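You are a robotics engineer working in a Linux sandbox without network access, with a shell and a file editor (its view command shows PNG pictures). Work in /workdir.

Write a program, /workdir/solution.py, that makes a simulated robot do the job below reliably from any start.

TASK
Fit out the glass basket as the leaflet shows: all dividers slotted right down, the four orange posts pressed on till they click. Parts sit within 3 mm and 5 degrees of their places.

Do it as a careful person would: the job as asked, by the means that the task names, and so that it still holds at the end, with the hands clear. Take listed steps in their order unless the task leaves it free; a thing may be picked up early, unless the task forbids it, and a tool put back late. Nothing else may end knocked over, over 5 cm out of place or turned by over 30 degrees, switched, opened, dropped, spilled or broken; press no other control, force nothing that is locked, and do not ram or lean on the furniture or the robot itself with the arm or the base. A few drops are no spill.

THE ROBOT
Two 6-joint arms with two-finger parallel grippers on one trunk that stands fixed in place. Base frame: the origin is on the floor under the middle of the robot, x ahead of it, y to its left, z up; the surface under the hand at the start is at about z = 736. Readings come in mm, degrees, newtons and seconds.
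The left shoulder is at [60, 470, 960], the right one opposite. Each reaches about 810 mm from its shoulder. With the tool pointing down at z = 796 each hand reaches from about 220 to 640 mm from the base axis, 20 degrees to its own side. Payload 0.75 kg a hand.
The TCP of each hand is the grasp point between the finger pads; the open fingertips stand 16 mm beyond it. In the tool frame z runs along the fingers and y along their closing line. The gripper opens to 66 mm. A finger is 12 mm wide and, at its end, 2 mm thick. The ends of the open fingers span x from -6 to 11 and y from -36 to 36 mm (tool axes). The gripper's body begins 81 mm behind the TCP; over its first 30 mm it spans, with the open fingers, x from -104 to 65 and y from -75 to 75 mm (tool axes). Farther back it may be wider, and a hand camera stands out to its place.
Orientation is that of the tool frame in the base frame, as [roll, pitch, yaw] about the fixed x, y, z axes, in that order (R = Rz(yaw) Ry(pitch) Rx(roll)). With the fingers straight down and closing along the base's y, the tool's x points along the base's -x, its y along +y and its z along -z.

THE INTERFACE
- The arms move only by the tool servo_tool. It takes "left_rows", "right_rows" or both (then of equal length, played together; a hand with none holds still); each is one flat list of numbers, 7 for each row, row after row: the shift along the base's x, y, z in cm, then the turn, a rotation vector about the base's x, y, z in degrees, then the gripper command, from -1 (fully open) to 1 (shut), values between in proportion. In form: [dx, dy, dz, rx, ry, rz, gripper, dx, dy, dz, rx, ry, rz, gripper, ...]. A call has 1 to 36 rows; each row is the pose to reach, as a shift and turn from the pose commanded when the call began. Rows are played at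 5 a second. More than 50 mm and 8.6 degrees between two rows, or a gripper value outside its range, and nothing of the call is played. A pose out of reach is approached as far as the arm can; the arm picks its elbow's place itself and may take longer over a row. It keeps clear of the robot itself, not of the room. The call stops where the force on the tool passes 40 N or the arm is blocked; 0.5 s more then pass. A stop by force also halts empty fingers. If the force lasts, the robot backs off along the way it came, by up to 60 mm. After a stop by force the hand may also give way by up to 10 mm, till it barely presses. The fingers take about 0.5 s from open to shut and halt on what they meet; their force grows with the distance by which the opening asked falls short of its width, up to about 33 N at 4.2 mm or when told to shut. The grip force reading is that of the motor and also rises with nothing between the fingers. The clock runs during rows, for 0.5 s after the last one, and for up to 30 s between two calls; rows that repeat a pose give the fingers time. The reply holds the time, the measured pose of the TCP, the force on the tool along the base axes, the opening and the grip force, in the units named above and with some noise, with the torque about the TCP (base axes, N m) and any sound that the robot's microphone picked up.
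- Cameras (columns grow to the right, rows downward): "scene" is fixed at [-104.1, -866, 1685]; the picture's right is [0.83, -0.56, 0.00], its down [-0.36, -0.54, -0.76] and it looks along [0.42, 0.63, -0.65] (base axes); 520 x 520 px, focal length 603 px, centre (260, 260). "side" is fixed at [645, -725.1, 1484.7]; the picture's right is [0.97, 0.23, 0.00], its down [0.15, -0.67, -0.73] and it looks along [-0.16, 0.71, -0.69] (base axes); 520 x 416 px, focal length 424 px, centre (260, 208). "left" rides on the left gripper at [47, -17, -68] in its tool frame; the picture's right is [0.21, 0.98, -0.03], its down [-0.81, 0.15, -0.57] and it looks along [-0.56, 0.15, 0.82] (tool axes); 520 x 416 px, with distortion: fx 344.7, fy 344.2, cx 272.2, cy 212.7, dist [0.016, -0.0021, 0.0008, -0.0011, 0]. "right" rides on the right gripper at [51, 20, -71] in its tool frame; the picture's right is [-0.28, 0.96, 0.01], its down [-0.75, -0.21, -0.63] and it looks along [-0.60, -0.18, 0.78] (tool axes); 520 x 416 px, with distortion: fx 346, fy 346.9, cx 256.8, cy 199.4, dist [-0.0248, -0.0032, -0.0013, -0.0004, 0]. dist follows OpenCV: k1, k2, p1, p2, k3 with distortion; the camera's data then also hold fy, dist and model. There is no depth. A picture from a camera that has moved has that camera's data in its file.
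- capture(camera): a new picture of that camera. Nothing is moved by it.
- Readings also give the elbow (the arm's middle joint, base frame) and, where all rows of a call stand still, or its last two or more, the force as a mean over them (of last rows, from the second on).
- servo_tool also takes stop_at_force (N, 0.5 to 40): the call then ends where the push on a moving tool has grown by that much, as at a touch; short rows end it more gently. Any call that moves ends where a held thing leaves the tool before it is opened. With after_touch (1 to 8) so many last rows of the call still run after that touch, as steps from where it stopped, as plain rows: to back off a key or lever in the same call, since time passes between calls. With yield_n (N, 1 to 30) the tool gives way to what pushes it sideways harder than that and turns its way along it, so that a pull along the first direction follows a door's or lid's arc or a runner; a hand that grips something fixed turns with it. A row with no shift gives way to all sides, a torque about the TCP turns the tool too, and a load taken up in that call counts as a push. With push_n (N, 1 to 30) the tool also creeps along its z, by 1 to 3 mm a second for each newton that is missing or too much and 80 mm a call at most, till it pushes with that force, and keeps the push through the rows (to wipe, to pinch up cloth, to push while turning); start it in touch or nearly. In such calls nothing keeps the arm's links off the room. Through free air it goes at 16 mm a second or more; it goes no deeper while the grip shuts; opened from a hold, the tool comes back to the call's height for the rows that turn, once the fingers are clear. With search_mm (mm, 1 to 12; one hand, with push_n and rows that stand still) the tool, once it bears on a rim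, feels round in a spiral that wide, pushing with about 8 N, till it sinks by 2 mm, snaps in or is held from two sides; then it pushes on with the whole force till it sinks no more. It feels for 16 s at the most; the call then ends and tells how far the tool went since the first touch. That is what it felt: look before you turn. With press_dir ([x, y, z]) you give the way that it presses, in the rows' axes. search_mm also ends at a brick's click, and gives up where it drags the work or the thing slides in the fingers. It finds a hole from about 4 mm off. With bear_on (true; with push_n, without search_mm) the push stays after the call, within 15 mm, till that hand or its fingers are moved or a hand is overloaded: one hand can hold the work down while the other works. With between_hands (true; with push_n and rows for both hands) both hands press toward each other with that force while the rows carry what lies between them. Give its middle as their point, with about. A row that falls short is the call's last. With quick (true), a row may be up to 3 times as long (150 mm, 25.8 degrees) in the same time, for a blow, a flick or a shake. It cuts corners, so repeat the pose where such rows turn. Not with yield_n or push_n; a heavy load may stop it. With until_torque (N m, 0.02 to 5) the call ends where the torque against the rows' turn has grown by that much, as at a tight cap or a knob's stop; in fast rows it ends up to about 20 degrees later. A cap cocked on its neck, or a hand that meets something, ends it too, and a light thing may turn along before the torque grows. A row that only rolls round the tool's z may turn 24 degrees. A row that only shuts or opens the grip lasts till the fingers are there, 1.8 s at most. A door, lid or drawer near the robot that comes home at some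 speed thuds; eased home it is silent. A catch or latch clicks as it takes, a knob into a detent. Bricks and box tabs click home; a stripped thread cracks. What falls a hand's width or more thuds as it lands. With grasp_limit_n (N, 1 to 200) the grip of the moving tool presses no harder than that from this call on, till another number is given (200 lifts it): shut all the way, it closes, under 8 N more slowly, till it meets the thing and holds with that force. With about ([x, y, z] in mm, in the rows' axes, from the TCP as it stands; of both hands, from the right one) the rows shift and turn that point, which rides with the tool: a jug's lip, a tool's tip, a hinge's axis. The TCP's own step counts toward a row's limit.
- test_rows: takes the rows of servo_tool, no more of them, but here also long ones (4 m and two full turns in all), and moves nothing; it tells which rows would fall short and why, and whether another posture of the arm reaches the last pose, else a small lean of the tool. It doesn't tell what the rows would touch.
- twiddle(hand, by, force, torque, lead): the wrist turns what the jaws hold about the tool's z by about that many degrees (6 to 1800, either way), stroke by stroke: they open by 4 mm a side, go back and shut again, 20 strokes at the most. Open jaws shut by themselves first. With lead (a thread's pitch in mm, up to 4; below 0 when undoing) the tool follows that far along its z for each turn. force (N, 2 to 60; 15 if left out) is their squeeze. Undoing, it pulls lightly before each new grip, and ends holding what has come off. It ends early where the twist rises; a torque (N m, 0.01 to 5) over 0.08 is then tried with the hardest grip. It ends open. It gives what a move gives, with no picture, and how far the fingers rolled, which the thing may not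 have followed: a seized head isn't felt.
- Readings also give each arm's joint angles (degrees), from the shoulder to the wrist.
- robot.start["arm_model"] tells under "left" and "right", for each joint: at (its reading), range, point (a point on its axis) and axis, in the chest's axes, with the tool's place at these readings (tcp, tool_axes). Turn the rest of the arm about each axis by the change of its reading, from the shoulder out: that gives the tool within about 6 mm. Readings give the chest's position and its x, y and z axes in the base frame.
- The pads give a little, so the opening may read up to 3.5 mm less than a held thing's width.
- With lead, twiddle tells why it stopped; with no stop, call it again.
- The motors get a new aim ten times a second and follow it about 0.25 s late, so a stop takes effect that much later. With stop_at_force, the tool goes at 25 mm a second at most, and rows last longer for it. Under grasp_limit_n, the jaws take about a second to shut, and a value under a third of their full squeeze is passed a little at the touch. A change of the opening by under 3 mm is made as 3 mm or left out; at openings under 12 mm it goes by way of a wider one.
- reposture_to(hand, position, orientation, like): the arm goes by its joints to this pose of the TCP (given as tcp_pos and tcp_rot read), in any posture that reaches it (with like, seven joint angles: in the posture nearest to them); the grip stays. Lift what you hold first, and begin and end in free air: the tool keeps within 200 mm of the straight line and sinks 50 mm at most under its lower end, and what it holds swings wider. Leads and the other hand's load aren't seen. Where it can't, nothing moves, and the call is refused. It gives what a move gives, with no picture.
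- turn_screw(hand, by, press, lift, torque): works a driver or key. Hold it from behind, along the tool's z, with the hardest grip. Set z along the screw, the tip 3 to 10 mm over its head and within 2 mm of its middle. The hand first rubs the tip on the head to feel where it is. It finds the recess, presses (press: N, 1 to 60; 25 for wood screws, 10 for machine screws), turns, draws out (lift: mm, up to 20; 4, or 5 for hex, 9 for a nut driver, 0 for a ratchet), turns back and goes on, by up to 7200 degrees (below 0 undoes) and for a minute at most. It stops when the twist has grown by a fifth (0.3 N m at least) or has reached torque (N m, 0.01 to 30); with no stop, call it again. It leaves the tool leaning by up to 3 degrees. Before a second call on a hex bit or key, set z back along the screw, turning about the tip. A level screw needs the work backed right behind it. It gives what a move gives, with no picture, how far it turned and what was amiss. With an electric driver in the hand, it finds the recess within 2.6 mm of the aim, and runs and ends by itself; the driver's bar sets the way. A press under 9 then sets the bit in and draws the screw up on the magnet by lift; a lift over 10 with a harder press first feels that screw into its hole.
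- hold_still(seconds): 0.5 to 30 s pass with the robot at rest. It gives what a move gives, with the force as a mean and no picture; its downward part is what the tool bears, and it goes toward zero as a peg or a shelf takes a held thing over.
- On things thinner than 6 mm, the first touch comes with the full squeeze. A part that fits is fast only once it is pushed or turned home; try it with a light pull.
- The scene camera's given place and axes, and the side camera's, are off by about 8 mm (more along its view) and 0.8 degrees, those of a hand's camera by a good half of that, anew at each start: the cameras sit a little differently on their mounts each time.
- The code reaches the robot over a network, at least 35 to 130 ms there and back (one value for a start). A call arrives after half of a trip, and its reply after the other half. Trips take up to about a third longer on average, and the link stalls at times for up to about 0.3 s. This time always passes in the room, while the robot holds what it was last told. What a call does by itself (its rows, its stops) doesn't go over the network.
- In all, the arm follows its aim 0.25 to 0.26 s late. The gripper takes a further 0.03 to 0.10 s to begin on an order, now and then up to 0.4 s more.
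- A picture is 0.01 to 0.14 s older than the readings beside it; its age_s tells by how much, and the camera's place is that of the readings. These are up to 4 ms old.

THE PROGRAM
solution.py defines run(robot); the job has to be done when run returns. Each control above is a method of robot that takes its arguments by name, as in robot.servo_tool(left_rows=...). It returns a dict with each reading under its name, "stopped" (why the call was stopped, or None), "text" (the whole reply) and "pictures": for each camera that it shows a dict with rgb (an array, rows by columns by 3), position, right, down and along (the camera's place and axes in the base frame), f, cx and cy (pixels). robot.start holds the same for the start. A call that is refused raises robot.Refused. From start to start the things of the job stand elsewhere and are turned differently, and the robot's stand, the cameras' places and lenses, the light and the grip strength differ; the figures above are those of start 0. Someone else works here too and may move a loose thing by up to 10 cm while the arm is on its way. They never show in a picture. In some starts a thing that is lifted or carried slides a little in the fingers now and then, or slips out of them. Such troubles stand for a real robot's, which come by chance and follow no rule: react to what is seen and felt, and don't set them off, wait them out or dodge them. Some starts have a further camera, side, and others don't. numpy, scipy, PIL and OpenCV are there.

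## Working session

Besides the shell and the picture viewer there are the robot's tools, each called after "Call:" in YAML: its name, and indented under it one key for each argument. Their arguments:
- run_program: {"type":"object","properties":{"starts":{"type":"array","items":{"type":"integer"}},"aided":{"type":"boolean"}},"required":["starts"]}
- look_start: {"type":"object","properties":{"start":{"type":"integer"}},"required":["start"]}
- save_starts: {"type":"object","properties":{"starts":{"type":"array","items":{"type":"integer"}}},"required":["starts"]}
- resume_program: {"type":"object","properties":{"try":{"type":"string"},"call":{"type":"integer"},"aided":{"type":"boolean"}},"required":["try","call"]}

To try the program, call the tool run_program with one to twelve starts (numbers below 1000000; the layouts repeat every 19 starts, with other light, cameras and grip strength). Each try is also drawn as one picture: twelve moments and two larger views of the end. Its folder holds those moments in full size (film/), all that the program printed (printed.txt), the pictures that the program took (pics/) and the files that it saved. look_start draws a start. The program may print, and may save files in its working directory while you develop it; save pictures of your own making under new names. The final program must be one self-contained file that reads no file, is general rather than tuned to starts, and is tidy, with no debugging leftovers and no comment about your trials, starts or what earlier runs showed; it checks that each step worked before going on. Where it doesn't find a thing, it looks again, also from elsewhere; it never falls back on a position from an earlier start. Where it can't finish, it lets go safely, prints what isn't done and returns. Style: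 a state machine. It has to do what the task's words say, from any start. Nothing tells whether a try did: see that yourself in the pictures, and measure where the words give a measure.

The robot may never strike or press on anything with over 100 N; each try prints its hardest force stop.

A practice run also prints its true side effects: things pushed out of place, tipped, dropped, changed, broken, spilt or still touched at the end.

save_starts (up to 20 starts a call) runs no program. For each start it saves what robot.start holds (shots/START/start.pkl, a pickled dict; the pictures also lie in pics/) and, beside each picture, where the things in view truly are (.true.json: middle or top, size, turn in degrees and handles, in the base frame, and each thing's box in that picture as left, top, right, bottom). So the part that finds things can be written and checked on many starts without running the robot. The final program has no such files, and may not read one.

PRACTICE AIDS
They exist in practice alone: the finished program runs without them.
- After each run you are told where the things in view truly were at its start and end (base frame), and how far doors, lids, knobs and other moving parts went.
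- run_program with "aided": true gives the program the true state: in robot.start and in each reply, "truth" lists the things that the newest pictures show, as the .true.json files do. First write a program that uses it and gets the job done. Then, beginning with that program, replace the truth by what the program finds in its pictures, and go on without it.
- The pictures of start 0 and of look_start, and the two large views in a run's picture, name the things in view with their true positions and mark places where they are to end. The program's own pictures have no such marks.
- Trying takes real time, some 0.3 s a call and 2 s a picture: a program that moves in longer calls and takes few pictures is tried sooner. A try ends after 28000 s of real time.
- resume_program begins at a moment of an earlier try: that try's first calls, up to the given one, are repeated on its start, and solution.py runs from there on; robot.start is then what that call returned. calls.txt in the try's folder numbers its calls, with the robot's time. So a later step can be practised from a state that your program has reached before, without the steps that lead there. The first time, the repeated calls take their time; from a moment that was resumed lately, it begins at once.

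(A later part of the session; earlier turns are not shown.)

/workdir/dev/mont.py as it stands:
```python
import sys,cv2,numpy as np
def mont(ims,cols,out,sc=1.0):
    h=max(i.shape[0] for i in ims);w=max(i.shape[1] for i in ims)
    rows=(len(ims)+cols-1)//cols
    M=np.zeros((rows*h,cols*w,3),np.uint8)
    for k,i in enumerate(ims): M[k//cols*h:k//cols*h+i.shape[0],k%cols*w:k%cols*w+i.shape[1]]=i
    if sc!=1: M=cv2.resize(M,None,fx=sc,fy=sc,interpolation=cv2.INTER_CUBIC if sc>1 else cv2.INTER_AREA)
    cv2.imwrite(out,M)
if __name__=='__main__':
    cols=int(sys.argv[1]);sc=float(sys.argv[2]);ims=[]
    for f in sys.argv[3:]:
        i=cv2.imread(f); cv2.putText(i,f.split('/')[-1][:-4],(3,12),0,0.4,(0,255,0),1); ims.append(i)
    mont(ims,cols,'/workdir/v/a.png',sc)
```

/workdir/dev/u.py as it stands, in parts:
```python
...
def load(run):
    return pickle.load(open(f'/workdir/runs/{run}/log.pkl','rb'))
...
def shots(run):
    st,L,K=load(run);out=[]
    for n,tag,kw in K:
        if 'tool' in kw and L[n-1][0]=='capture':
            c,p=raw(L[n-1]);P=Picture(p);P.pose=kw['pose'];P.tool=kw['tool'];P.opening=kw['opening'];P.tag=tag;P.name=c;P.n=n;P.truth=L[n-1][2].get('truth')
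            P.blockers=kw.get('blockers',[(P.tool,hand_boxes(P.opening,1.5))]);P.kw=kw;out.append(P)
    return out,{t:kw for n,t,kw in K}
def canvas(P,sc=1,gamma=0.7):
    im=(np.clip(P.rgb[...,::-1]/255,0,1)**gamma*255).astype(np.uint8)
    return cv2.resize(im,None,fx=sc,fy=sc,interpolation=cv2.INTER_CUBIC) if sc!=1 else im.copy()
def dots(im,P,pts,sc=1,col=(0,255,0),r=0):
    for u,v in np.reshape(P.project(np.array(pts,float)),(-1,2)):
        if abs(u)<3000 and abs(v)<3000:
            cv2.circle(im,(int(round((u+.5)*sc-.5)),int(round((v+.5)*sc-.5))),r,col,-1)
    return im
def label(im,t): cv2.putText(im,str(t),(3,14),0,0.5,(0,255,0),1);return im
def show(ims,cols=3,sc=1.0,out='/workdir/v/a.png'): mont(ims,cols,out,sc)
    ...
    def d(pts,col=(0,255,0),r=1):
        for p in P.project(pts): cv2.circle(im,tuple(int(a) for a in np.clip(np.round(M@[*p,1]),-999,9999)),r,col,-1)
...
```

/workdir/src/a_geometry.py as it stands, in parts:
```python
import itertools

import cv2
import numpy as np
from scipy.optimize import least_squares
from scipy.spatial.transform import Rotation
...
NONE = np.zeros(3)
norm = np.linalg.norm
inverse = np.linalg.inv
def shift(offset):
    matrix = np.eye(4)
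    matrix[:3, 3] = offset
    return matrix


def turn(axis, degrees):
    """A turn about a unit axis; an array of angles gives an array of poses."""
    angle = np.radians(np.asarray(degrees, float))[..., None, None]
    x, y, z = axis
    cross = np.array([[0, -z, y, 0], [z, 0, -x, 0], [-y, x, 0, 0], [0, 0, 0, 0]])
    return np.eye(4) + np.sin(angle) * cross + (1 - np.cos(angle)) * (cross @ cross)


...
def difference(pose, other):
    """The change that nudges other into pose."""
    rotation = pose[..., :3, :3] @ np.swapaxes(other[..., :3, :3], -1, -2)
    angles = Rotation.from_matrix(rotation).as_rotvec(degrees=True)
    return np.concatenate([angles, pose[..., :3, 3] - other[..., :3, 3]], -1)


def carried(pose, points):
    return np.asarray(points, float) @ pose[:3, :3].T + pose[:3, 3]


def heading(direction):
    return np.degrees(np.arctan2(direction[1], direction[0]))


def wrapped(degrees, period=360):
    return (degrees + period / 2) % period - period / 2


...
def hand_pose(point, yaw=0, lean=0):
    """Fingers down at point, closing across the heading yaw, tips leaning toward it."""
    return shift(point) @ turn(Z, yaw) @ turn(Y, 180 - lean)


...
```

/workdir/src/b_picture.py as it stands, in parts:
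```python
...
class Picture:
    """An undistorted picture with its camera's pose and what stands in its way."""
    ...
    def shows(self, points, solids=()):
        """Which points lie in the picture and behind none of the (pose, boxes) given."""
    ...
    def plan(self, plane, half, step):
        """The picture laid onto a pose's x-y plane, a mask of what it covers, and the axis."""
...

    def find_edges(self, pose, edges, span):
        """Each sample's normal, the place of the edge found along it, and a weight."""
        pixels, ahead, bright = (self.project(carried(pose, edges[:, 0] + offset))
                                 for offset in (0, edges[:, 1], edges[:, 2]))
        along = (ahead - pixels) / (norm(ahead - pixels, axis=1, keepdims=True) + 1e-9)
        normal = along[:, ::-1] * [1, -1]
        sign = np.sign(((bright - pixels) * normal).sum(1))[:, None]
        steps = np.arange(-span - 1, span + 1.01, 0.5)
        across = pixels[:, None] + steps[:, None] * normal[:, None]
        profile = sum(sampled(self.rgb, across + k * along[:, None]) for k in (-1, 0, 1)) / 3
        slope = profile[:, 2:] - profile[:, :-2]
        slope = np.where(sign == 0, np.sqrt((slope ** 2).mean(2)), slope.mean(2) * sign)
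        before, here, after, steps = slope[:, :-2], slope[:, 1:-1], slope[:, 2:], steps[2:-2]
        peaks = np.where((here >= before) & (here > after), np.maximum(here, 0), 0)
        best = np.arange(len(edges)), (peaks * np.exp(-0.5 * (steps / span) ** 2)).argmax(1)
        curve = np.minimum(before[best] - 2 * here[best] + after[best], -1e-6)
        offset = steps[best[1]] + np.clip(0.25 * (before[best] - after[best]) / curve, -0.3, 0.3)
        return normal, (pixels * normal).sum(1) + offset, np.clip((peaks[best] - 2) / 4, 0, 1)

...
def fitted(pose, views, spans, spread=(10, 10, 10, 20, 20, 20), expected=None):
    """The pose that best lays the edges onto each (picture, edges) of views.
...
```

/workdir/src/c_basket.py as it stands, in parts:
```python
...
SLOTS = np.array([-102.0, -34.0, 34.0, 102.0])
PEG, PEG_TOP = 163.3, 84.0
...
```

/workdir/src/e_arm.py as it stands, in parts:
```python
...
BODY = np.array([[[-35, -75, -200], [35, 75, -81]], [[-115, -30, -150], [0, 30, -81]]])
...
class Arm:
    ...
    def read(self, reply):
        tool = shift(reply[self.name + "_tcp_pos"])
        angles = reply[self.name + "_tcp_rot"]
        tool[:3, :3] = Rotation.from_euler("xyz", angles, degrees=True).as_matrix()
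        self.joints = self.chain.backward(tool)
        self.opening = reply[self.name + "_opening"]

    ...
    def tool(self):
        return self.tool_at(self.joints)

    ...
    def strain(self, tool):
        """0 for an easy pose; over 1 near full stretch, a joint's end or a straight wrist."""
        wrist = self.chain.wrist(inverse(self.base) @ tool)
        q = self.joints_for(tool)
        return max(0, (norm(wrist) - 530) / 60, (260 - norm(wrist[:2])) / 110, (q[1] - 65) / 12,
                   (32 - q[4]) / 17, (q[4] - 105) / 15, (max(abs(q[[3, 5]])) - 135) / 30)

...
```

View /workdir/v/a.png

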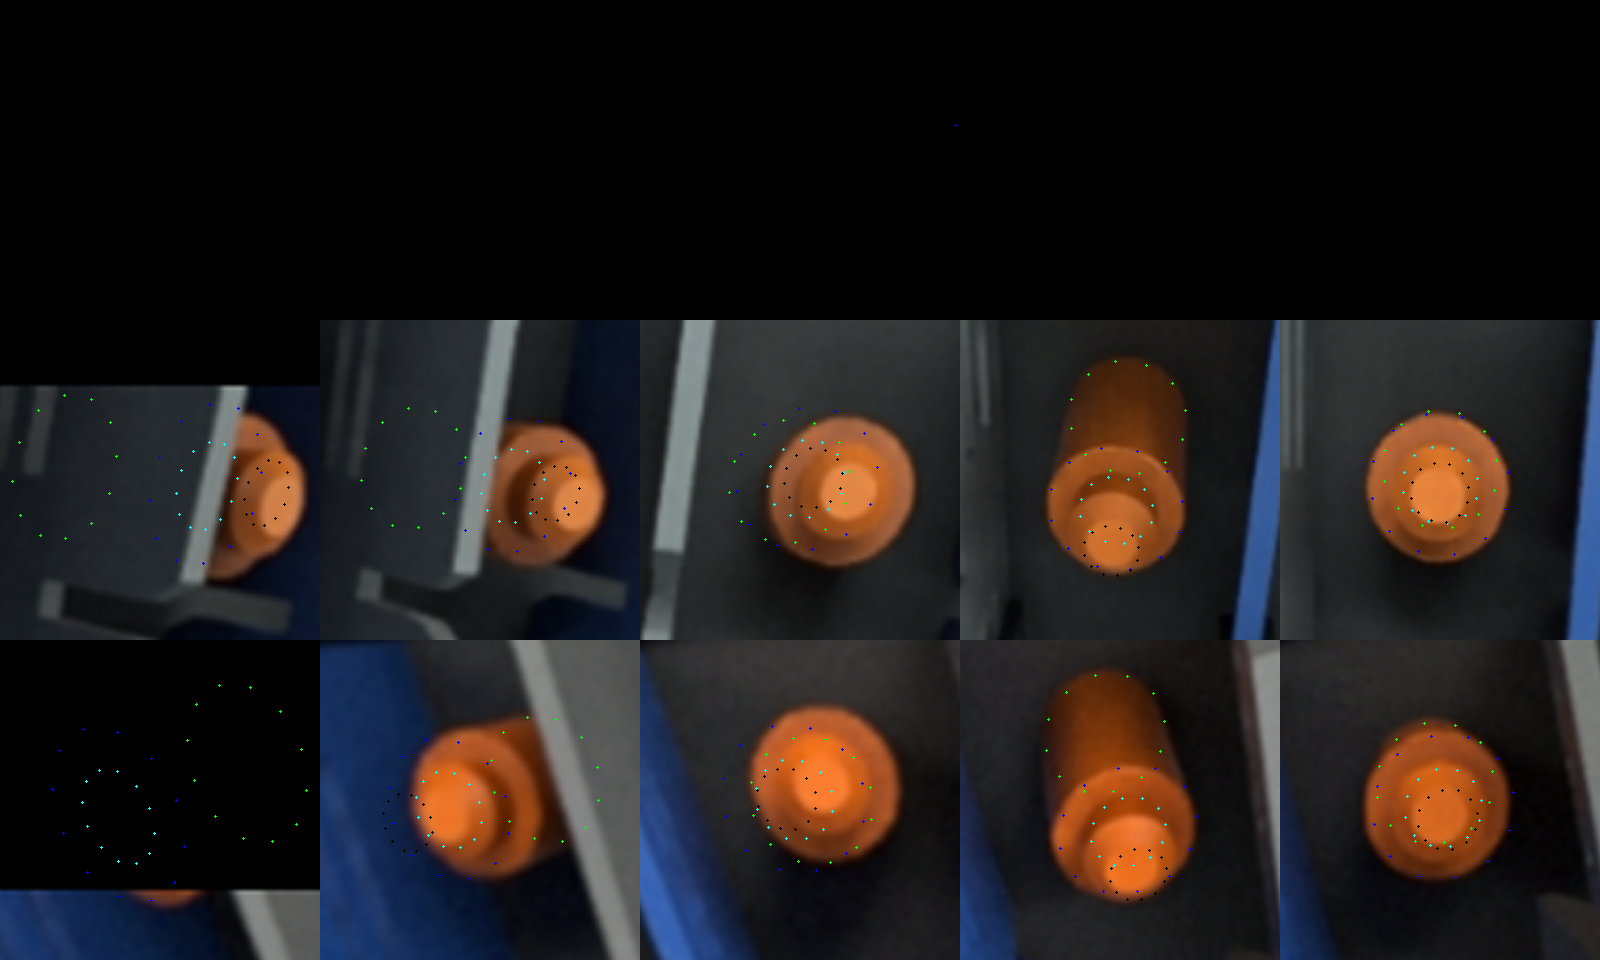

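```bash
cd /workdir
cat >> dev/u.py <<'EOF'
def layout(s):
    out=[]
    for n in range(s,60,19):
        for f in glob.glob(f'/workdir/shots/{n}/pics/*.true.json'):
            for t in json.load(open(f))['things']:
                if not any(o['name']==t['name'] and norm(np.subtract(o['centre'],t['centre']))<8 for o in out): out.append(t)
    return out
class Fake:
    def __init__(s,n): s.start=pickle.load(open(f'/workdir/shots/{n}/start.pkl','rb'))
EOF
cat > t8.py <<'EOF'
exec(open('dev/u.py').read())
R=Fake(0);arms=[Arm(R,n) for n in('left','right')]
for s in range(19):
    T=layout(s);b=[t for t in T if 'basket' in t['name']][0];k=b['size'][0]/354.6;z=b['foot_top_z'][0]
    B=shift([*b['centre'][:2],z])@turn(Z,wrapped(b['yaw'],90))
    def best(D,S,leans):
        return [min(max(a.strain(shift(h*Z)@D@turn(Z,f)@hand_pose([-sv*k,0,-6],0,l)) for h in(0,70)) for f in(0,180) for sv in S for l in leans) for a in arms]
    txt=''
    for S in([72],[140]):
        for P in [B@shift([0,y*k,75]) for y in SLOTS[::-1]]+[B@shift([x*k,0,75])@turn(Z,90) for x in SLOTS]:
            l,r=best(P,S,(0,10,20,30,35));txt+=' '+('L' if l<.9 else '.')+('R' if r<.9 else '.')
        for pull in range(0,150,10):
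            if min(best(B@shift([102*k-pull,0,75])@turn(Z,90),S,(0,10,20,30,35)))<.9: break
        txt+=f' pull{pull:3d} |'
    for lean in(30,45):
      for a in arms:
        for pull in range(0,200,10):
            p=carried(B,[PEG*k-pull,PEG*k*a.side,95])
            if max(a.strain(hand_pose(p+h*Z,heading(p-a.chain.shoulder),lean)) for h in(0,30))<.9 or norm((p-a.chain.shoulder)[:2])<600: break
        txt+=f' {pull:3d}'
    ds=sorted([t for t in T if 'divider' in t['name']],key=lambda t:-t['centre'][1])
    print(f'{s:2d}',np.int32(B[:2,3]),int(wrapped(b['yaw'],90)),txt,''.join(d['name'][0] for d in ds),len([t for t in T if 'post' in t['name']]),
      int(max(min(norm(np.array(t['centre'][:2])-a.chain.shoulder[:2]) for a in arms) for t in T if 'post' in t['name'])))
EOF
python3 t8.py
```

```text
 0 [555  25] 1  L. L. LR .R LR LR .. .. pull 80 | L. LR LR .R LR LR L. .. pull 50 |  40  70   0  20 gbgbggbb 4 679
 1 [532 -30] -15  L. L. LR .R LR .R .R .R pull  0 | L. L. LR LR LR LR .R .R pull  0 | 100   0  50  50 ggbggbbb 4 638
 2 [469  -5] 12  LR LR .R .R LR LR LR L. pull  0 | LR LR .R .R LR LR LR L. pull  0 |   0  20  10   0 ggggbbbb 4 665
 3 [548   9] -5  L. L. LR .R LR LR .. .. pull 80 | L. L. LR .R LR LR .R .. pull 40 |  70  40  20   0 ggggbbbb 4 633
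 4 [437  17] 6  L. LR LR .R LR LR LR L. pull  0 | LR LR LR .R LR LR LR LR pull  0 |   0   0   0  60 gbbggbgb 4 573
 5 [432 110] 17  L. L. LR LR LR LR L. L. pull  0 | L. LR LR LR LR LR L. L. pull  0 |   0  70   0  20 ggggbbbb 4 592
 6 [461  61] 7  L. L. LR .R LR LR LR L. pull  0 | L. LR LR LR LR LR LR L. pull  0 |   0  30   0   0 ggggbbbb 4 586
 7 [455  26] 5  L. LR LR .R LR LR LR L. pull  0 | L. LR LR .R LR LR LR LR pull  0 |   0   0  10   0 ggggbbbb 4 557
 8 [496  93] -4  L. L. L. LR LR LR L. L. pull  0 | L. L. L. LR LR LR LR L. pull  0 |   0  30  50   0 ggggbbbb 4 573
 9 [419 140] 8  L. L. L. LR LR LR L. L. pull  0 | L. L. LR LR LR LR LR L. pull  0 |   0  50   0   0 ggggbbbb 4 625
10 [536  30] -8  L. L. LR .R LR LR .R .. pull 70 | L. L. LR LR LR LR .R .. pull 20 |  60  20  10   0 ggggbbbb 4 660
11 [500   9] 11  L. LR .R .R LR LR L. L. pull  0 | LR LR LR .R LR LR LR L. pull  0 |   0  50  40   0 ggggbbbb 4 587
12 [463  25] 14  L. LR LR .R LR LR LR L. pull  0 | LR LR LR .R LR LR LR L. pull  0 |   0  40   0   0 ggggbbbb 4 636
13 [ 482 -137] -7  LR .R .R .R LR .R .R .R pull  0 | LR LR .R .R LR LR .R .R pull  0 | 110   0  50   0 gbbgbggb 4 678
14 [485   3] -1  L. LR LR .R LR LR LR .. pull 20 | L. LR LR .R LR LR LR LR pull  0 |   0   0  80  70 bggbggbb 4 546
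15 [477 148] 10  L. L. L. LR LR L. L. L. pull  0 | L. L. LR LR LR LR L. L. pull  0 |   0 120   0  60 ggggbbbb 4 663
16 [523 -12] 8  L. LR .R .R LR LR L. .. pull 40 | LR LR .R .R LR LR LR L. pull  0 |   0  50   0   0 bggbbgbg 4 602
17 [452 -24] 5  LR LR .R .R LR LR LR LR pull  0 | LR LR LR .R LR LR LR LR pull  0 |   0   0  40  40 ggggbbbb 4 569
18 [451  -9] 9  LR LR .R .R LR LR LR L. pull  0 | LR LR LR .R LR LR LR LR pull  0 |   0   0  10  70 ggggbbbb 4 637
```

```bash
cd /workdir && cat > t9.py <<'EOF'
exec(open('dev/u.py').read())
ims=[]
for s in (0,1,3,5,10,13,14,15,16,2,9,11):
    T=layout(s);b=[t for t in T if 'basket' in t['name']][0];z=b['foot_top_z'][0]
    P=Picture(Fake(s).start['pictures']['scene'])
    plane=shift([480,0,z])@turn(Z,-90)@turn(X,180)
    im,seen,ax=P.plan(plane,650,2.5);im=np.ascontiguousarray((np.clip(im[...,::-1]/255,0,1)**.7*255).astype(np.uint8))
    def px(p): q=carried(inverse(plane),p);return np.int32((q[...,:2]+650)/2.5)
    for t in T:
        M=shift([*t['centre'][:2],z])@turn(Z,t['yaw']);w,h=np.array(t['size'][:2])/2
        c=carried(M,[[w,h,0],[-w,h,0],[-w,-h,0],[w,-h,0]])
        cv2.polylines(im,[px(c)],True,(0,255,0) if 'tray' in t['name'] else (0,255,255) if t is b else (255,0,255),1)
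    cv2.polylines(im,[px(np.array([[165,-600,z],[165,600,z]]))],False,(0,0,255))
    ims.append(label(im[130:410].copy(),s))
show(ims,3)
EOF
python3 t9.py
```

```text
(no output)
```

View /workdir/v/a.png

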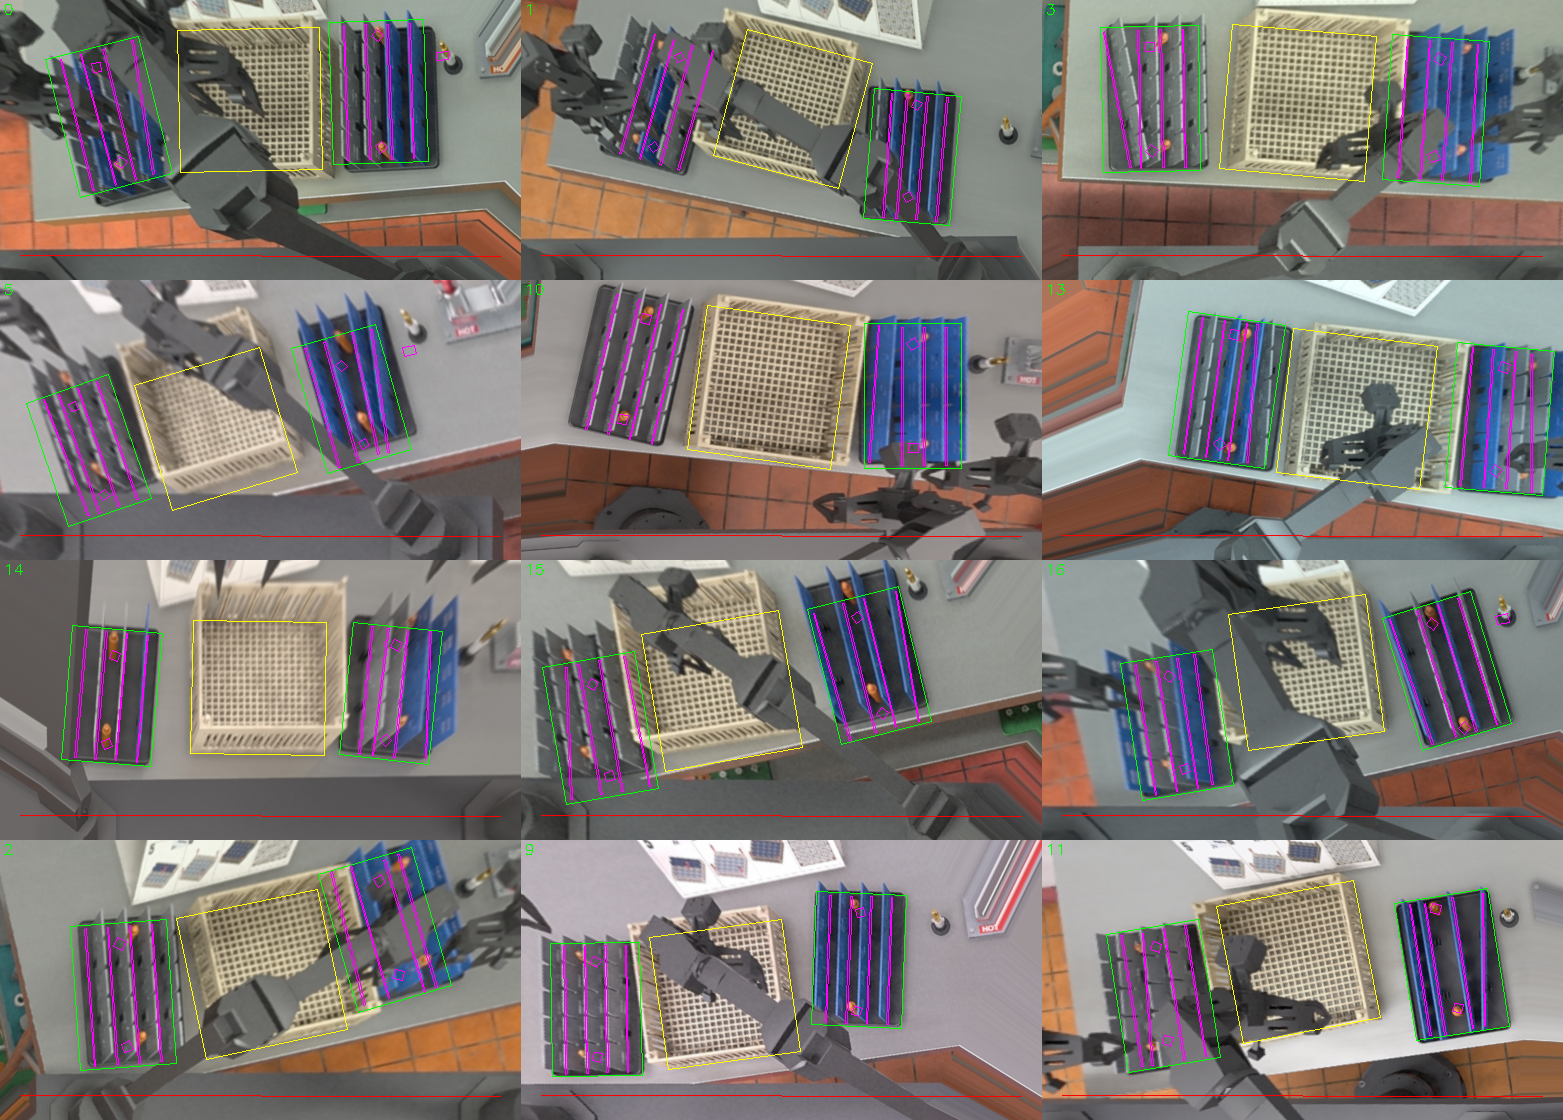

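```bash
cd /workdir && python3 - <<'EOF'
s=open('src/b_picture.py').read()
s=s.replace('''    def find_edges(self, pose, edges, span):''','''    def matches(self, plane, edges, reach, angles, step):
        """How well edges that lie in a plane fit, for each turn and each shift within it."""
        margin = int(norm(edges[:, 0, :2], axis=1).max() / step) + 2
        count = 2 * int(reach / step) + 1
        image, seen, _ = self.plan(plane, (count // 2 + margin) * step, step)
        image = np.log(image + 25)
        slopes = [cv2.Sobel(image, -1, 1 - k, k, scale=4) for k in (0, 1)]

        @functools.cache
        def evidence(bearing, signed):
            cosine, sine = turn(Z, bearing)[:2, 0].tolist()
            across = cosine * slopes[0] + sine * slopes[1]
            along = np.abs(cosine * slopes[1] - sine * slopes[0])
            clear = ((across if signed else np.abs(across)) - along).mean(2)
            return (np.tanh(np.maximum(clear, 0)) - 0.35) * seen

        scores = np.zeros((len(angles), count, count), np.float32)
        for score, angle in zip(scores, angles):
            for point, direction, bright, _ in edges @ turn(Z, angle)[:3, :3].T:
                bearing = heading(bright) if bright.any() else heading(direction) + 90
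                column, row = np.rint(point[:2] / step).astype(int) + margin
                score += evidence(round(bearing / 12) * 12, bright.any())[
                    row:row + count, column:column + count]
        return scores / len(edges)

    def find_edges(self, pose, edges, span):''')
s+='''def best_matches(scores, plane, angles, step):
    """The poses at which the scores of Picture.matches peak, with their scores, best first."""
    peaks = np.argwhere((scores == maximum_filter(scores, 7)) & (scores > 0.4 * scores.max()))
    for index in sorted(map(tuple, peaks), key=scores.__getitem__, reverse=True)[:200]:
        y, x = (np.array(index[1:]) - scores.shape[1] // 2) * step
        yield plane @ shift([x, y, 0]) @ turn(Z, angles[index[0]]), scores[index]


'''
open('src/b_picture.py','w').write(s)
s=open('src/a_geometry.py').read()
s=s.replace('import itertools\n','import copy\nimport functools\nimport itertools\n').replace('from scipy.optimize','from scipy.ndimage import maximum_filter\nfrom scipy.optimize')
open('src/a_geometry.py','w').write(s)
EOF
python3 --version
cat > src/d_parts.py <<'EOF'
# --------------------------------------------------------------------------
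# The parts
# --------------------------------------------------------------------------

LENGTH, HEIGHT, THICK = 338.0, 61.0, 4.0
RADIUS, SHOULDER, NUB, TALL = 11.0, 36.0, 6.5, 48.5
TRAY_FLOOR = 4.0


class Divider:
    """A divider's shape; its origin is the middle of its top edge, x runs along it."""

    def __init__(self, colour, scale):
        self.colour, self.scale = colour, scale
        sides = (1, -1)
        along = np.arange(-164.0, 165, 4)
        outer = ([[[x, 0, 0], Z] for x in along]
                 + [[[x, 0, -HEIGHT], -Z] for x in along if np.abs(x - SLOTS).min() > 8]
                 + [[[k * LENGTH / 2, 0, -z], k * X] for k in sides for z in range(4, 58, 3)])
        inner = ([[[x + 2.5 * k, 0, -z], -k * X] for x in SLOTS for k in sides
                  for z in range(34, 53, 3)]
                 + [sample for x in range(-136, 137, 68) for z in (12, 22) for k in sides
                    for sample in ([[x + 17 * k, 0, -z], -k * X],
                                   [[x - 7, 0, 2.2 * k - z], -k * Z],
                                   [[x + 7, 0, 2.2 * k - z], -k * Z])])
        self.outer, self.inner = np.array(outer, float), np.array(inner, float)
        for outline in (self.outer, self.inner):
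            if colour == "grey":
                outline[:, :, 2] = [-HEIGHT, 0] - outline[:, :, 2]
            outline[:, 0] *= scale
        self.size = np.array([LENGTH, THICK, HEIGHT]) * scale
        self.boxes = np.array([[[-0.5, -0.7, -1.02], [0.5, 0.7, 0.02]]]) * self.size
        self.corners = np.array([[x, 0, z] for z in (-1, 0) for x in (-0.5, 0.5)]) * self.size
        self.top = np.array([[point + k * self.size[1] / 2 * Y, X, -k * Y, NONE]
                             for k in sides for point, normal in self.outer if normal[2] > 0])

    def face(self, eye):
        """The edges of the outline, the slots and the windows, as they show from eye."""
        front = np.sign(eye[1]) * self.size[1] / 2 * Y
        edges = [[point + front, np.cross(normal, Y), NONE, NONE]
                 for point, normal in [*self.outer, *self.inner] if (eye - point) @ normal <= 0]
        for point, normal in self.outer:
            steepness = (eye - point) @ normal / norm(eye - point)
            if steepness > 0.4 and normal[2] > 0:
                edges.append([point + front, X, Z - front, NONE])
            elif steepness > 0:
                edges.append([point - front, np.cross(normal, Y), NONE, NONE])
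        return np.array(edges)

    def in_view(self, picture, pose, solids=()):
        eye = carried(inverse(pose), picture.eye)
        edges = self.face(eye)
        return edges[picture.shows(carried(pose, edges[:, 0]), solids)]


EOF
cat > t7.py <<'EOF'
exec(open('dev/u.py').read())
ims=[]
for run,name in(('007_start9','right'),('007_start0','left'),('007_start0','right')):
    S,K=shots(run);k=K['basket']['scale'];B=K['basket']['pose'];side=1 if name=='left' else -1
    V=[P for P in S if P.name==name and P.tag=='tray'];N=[P for P in S if P.name==name and P.tag=='near']
    d=Divider('blue',k);plane=B@shift([0,350*side,(HEIGHT+TRAY_FLOOR)*k]);ang=np.arange(-30,30,.6);t=time.time()
    sc=[P.matches(plane,d.top[::2],180,ang,1.5) for P in V];sc=np.minimum(*sc)
    found=[]
    for p,s in best_matches(sc,plane,ang,1.5):
        if all(np.abs(carried(inverse(q)@p,d.corners)[:,1]).min()>8 and np.ptp(np.sign(carried(inverse(q)@p,d.corners)[:,1]))==0 for q,_ in found): found.append((p,s))
    print(run,name,time.time()-t)
    I=[canvas(P) for P in V]
    for p,s in found:
        q=fitted(p,[(P,d.top[P.shows(carried(p,d.top[:,0]))]) for P in V+N],(3,2,1.5),(.01,3,3,.01,5,5))
        l=inverse(B)@q;print('  %.2f'%s,p[:3,3],'%.1f'%heading(p[:3,0]),'top',l[2,3]/k,difference(q,p))
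        for im,P in zip(I,V): dots(im,P,carried(p,d.top[::3,0]*[1,0,1]),col=(0,0,255));dots(im,P,carried(p,d.corners[2:]),col=(0,255,0),r=1)
    ims+=I
show(ims,3)
EOF
python3 t7.py
```

```text
Python 3.13.15
007_start9 right 0.7039332389831543
  0.58 [ 495.49 -271.22  796.5 ] -2.1 top 63.082422554826216 [-0.   -0.07  0.14 -0.02 -0.68 -1.79]
  0.54 [ 482.66 -219.96  796.5 ] -2.1 top 63.440972971455516 [-0.   -0.03  0.13 -0.   -0.01 -1.46]
  0.52 [ 491.05 -168.92  796.5 ] -2.1 top 63.54318918283023 [-0.   -0.05  0.11 -0.   -0.01 -1.36]
  0.46 [ 505.57 -118.58  796.5 ] -2.1 top 63.68159476062843 [-0.   -0.06  0.12  0.02  0.45 -1.23]
007_start0 left 0.658909797668457
  0.55 [498.26 411.82 802.85] 15.3 top 63.45173729214221 [ 0.02 -0.06  0.2   0.03 -0.12 -1.55]
  0.50 [514.7  472.27 802.85] 15.3 top 63.451234718080165 [ 0.02 -0.07 -0.35 -0.09  0.33 -1.55]
  0.48 [519.07 361.34 802.85] 14.7 top 63.503406796197304 [ 0.01 -0.03  0.27  0.16 -0.6  -1.49]
  0.29 [513.16 299.67 802.85] 10.5 top 63.54101936164132 [ 0.01 -0.04 -0.18  0.16 -0.88 -1.46]
007_start0 right 0.6493625640869141
  0.58 [ 565.08 -315.19  802.85] 2.7 top 63.3276108923089 [-0.   -0.    0.14  0.02 -0.38 -1.67]
  0.55 [ 557.52 -370.91  802.85] 3.3 top 63.442005304167814 [ 0.01 -0.12 -0.43 -0.    0.08 -1.56]
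```

View /workdir/v/a.png

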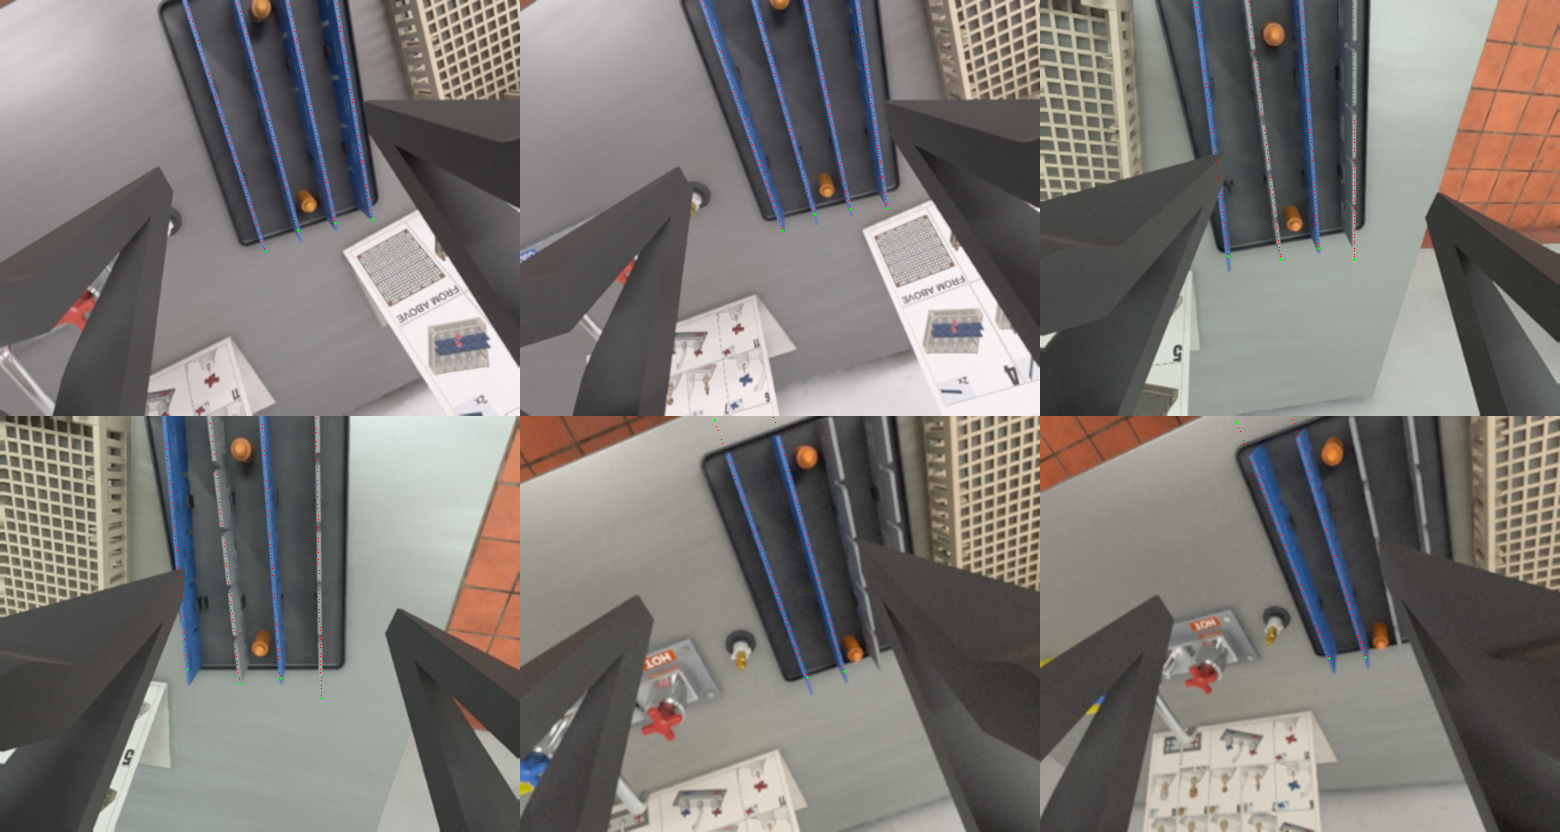

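```bash
cd /workdir && cat > t7.py <<'EOF'
exec(open('dev/u.py').read())
def hand_boxes(opening, margin):
    slices = [[[-4 - 0.36 * back - margin, side * (opening / 2 - margin), 8 - back],
               [9 + 0.17 * back + margin, side * (opening / 2 + 5 + 0.36 * back + margin),
                16 - back + margin]]
              for back in range(0, 72, 8) for side in (1, -1)]
    return np.concatenate([slices, BODY])
ims=[]
for run,name in(('007_start9','right'),('007_start0','left'),('007_start0','right')):
    S,K=shots(run)
    for tag in('tray','above','hover'):
        P=[P for P in S if P.name==name and P.tag==tag][0];P.blockers=[(P.tool,hand_boxes(P.opening,1))]
        u,v=np.meshgrid(np.arange(0,520,2),np.arange(0,416,2));r=np.dstack([(u-P.centre[0])/P.focal[0],(v-P.centre[1])/P.focal[1],u*0+1]).reshape(-1,3)*400
        m=cv2.resize(P.shows(carried(P.pose,r)).reshape(u.shape).astype(np.uint8),(520,416))
        im=canvas(P,1,.5);cv2.drawContours(im,cv2.findContours(m,cv2.RETR_LIST,cv2.CHAIN_APPROX_NONE)[0],-1,(0,0,255));ims.append(im)
show(ims,3,.8)
S,K=shots('007_start0');by={P.n:P for P in S};ims=[]
for hov,face in((69,72),(69,74),(116,119)):
    im,seen,ax=by[face].plan(by[hov].tool@shift([-30,0,-90])@turn(X,90),130,0.5);im=(np.clip(im[...,::-1]/255,0,1)**.5*255).astype(np.uint8).copy()
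    for x in range(-150,101,50): cv2.line(im,(320+2*x,0),(320+2*x,520),(0,0,255) if x else (0,255,0))
    for z in range(-200,1,50): cv2.line(im,(0,440+2*z),(520,440+2*z),(0,0,255) if z else (0,255,0))
    ims.append(im)
show(ims,3,out='v/b.png')
EOF
python3 t7.py
```

```text
(no output)
```

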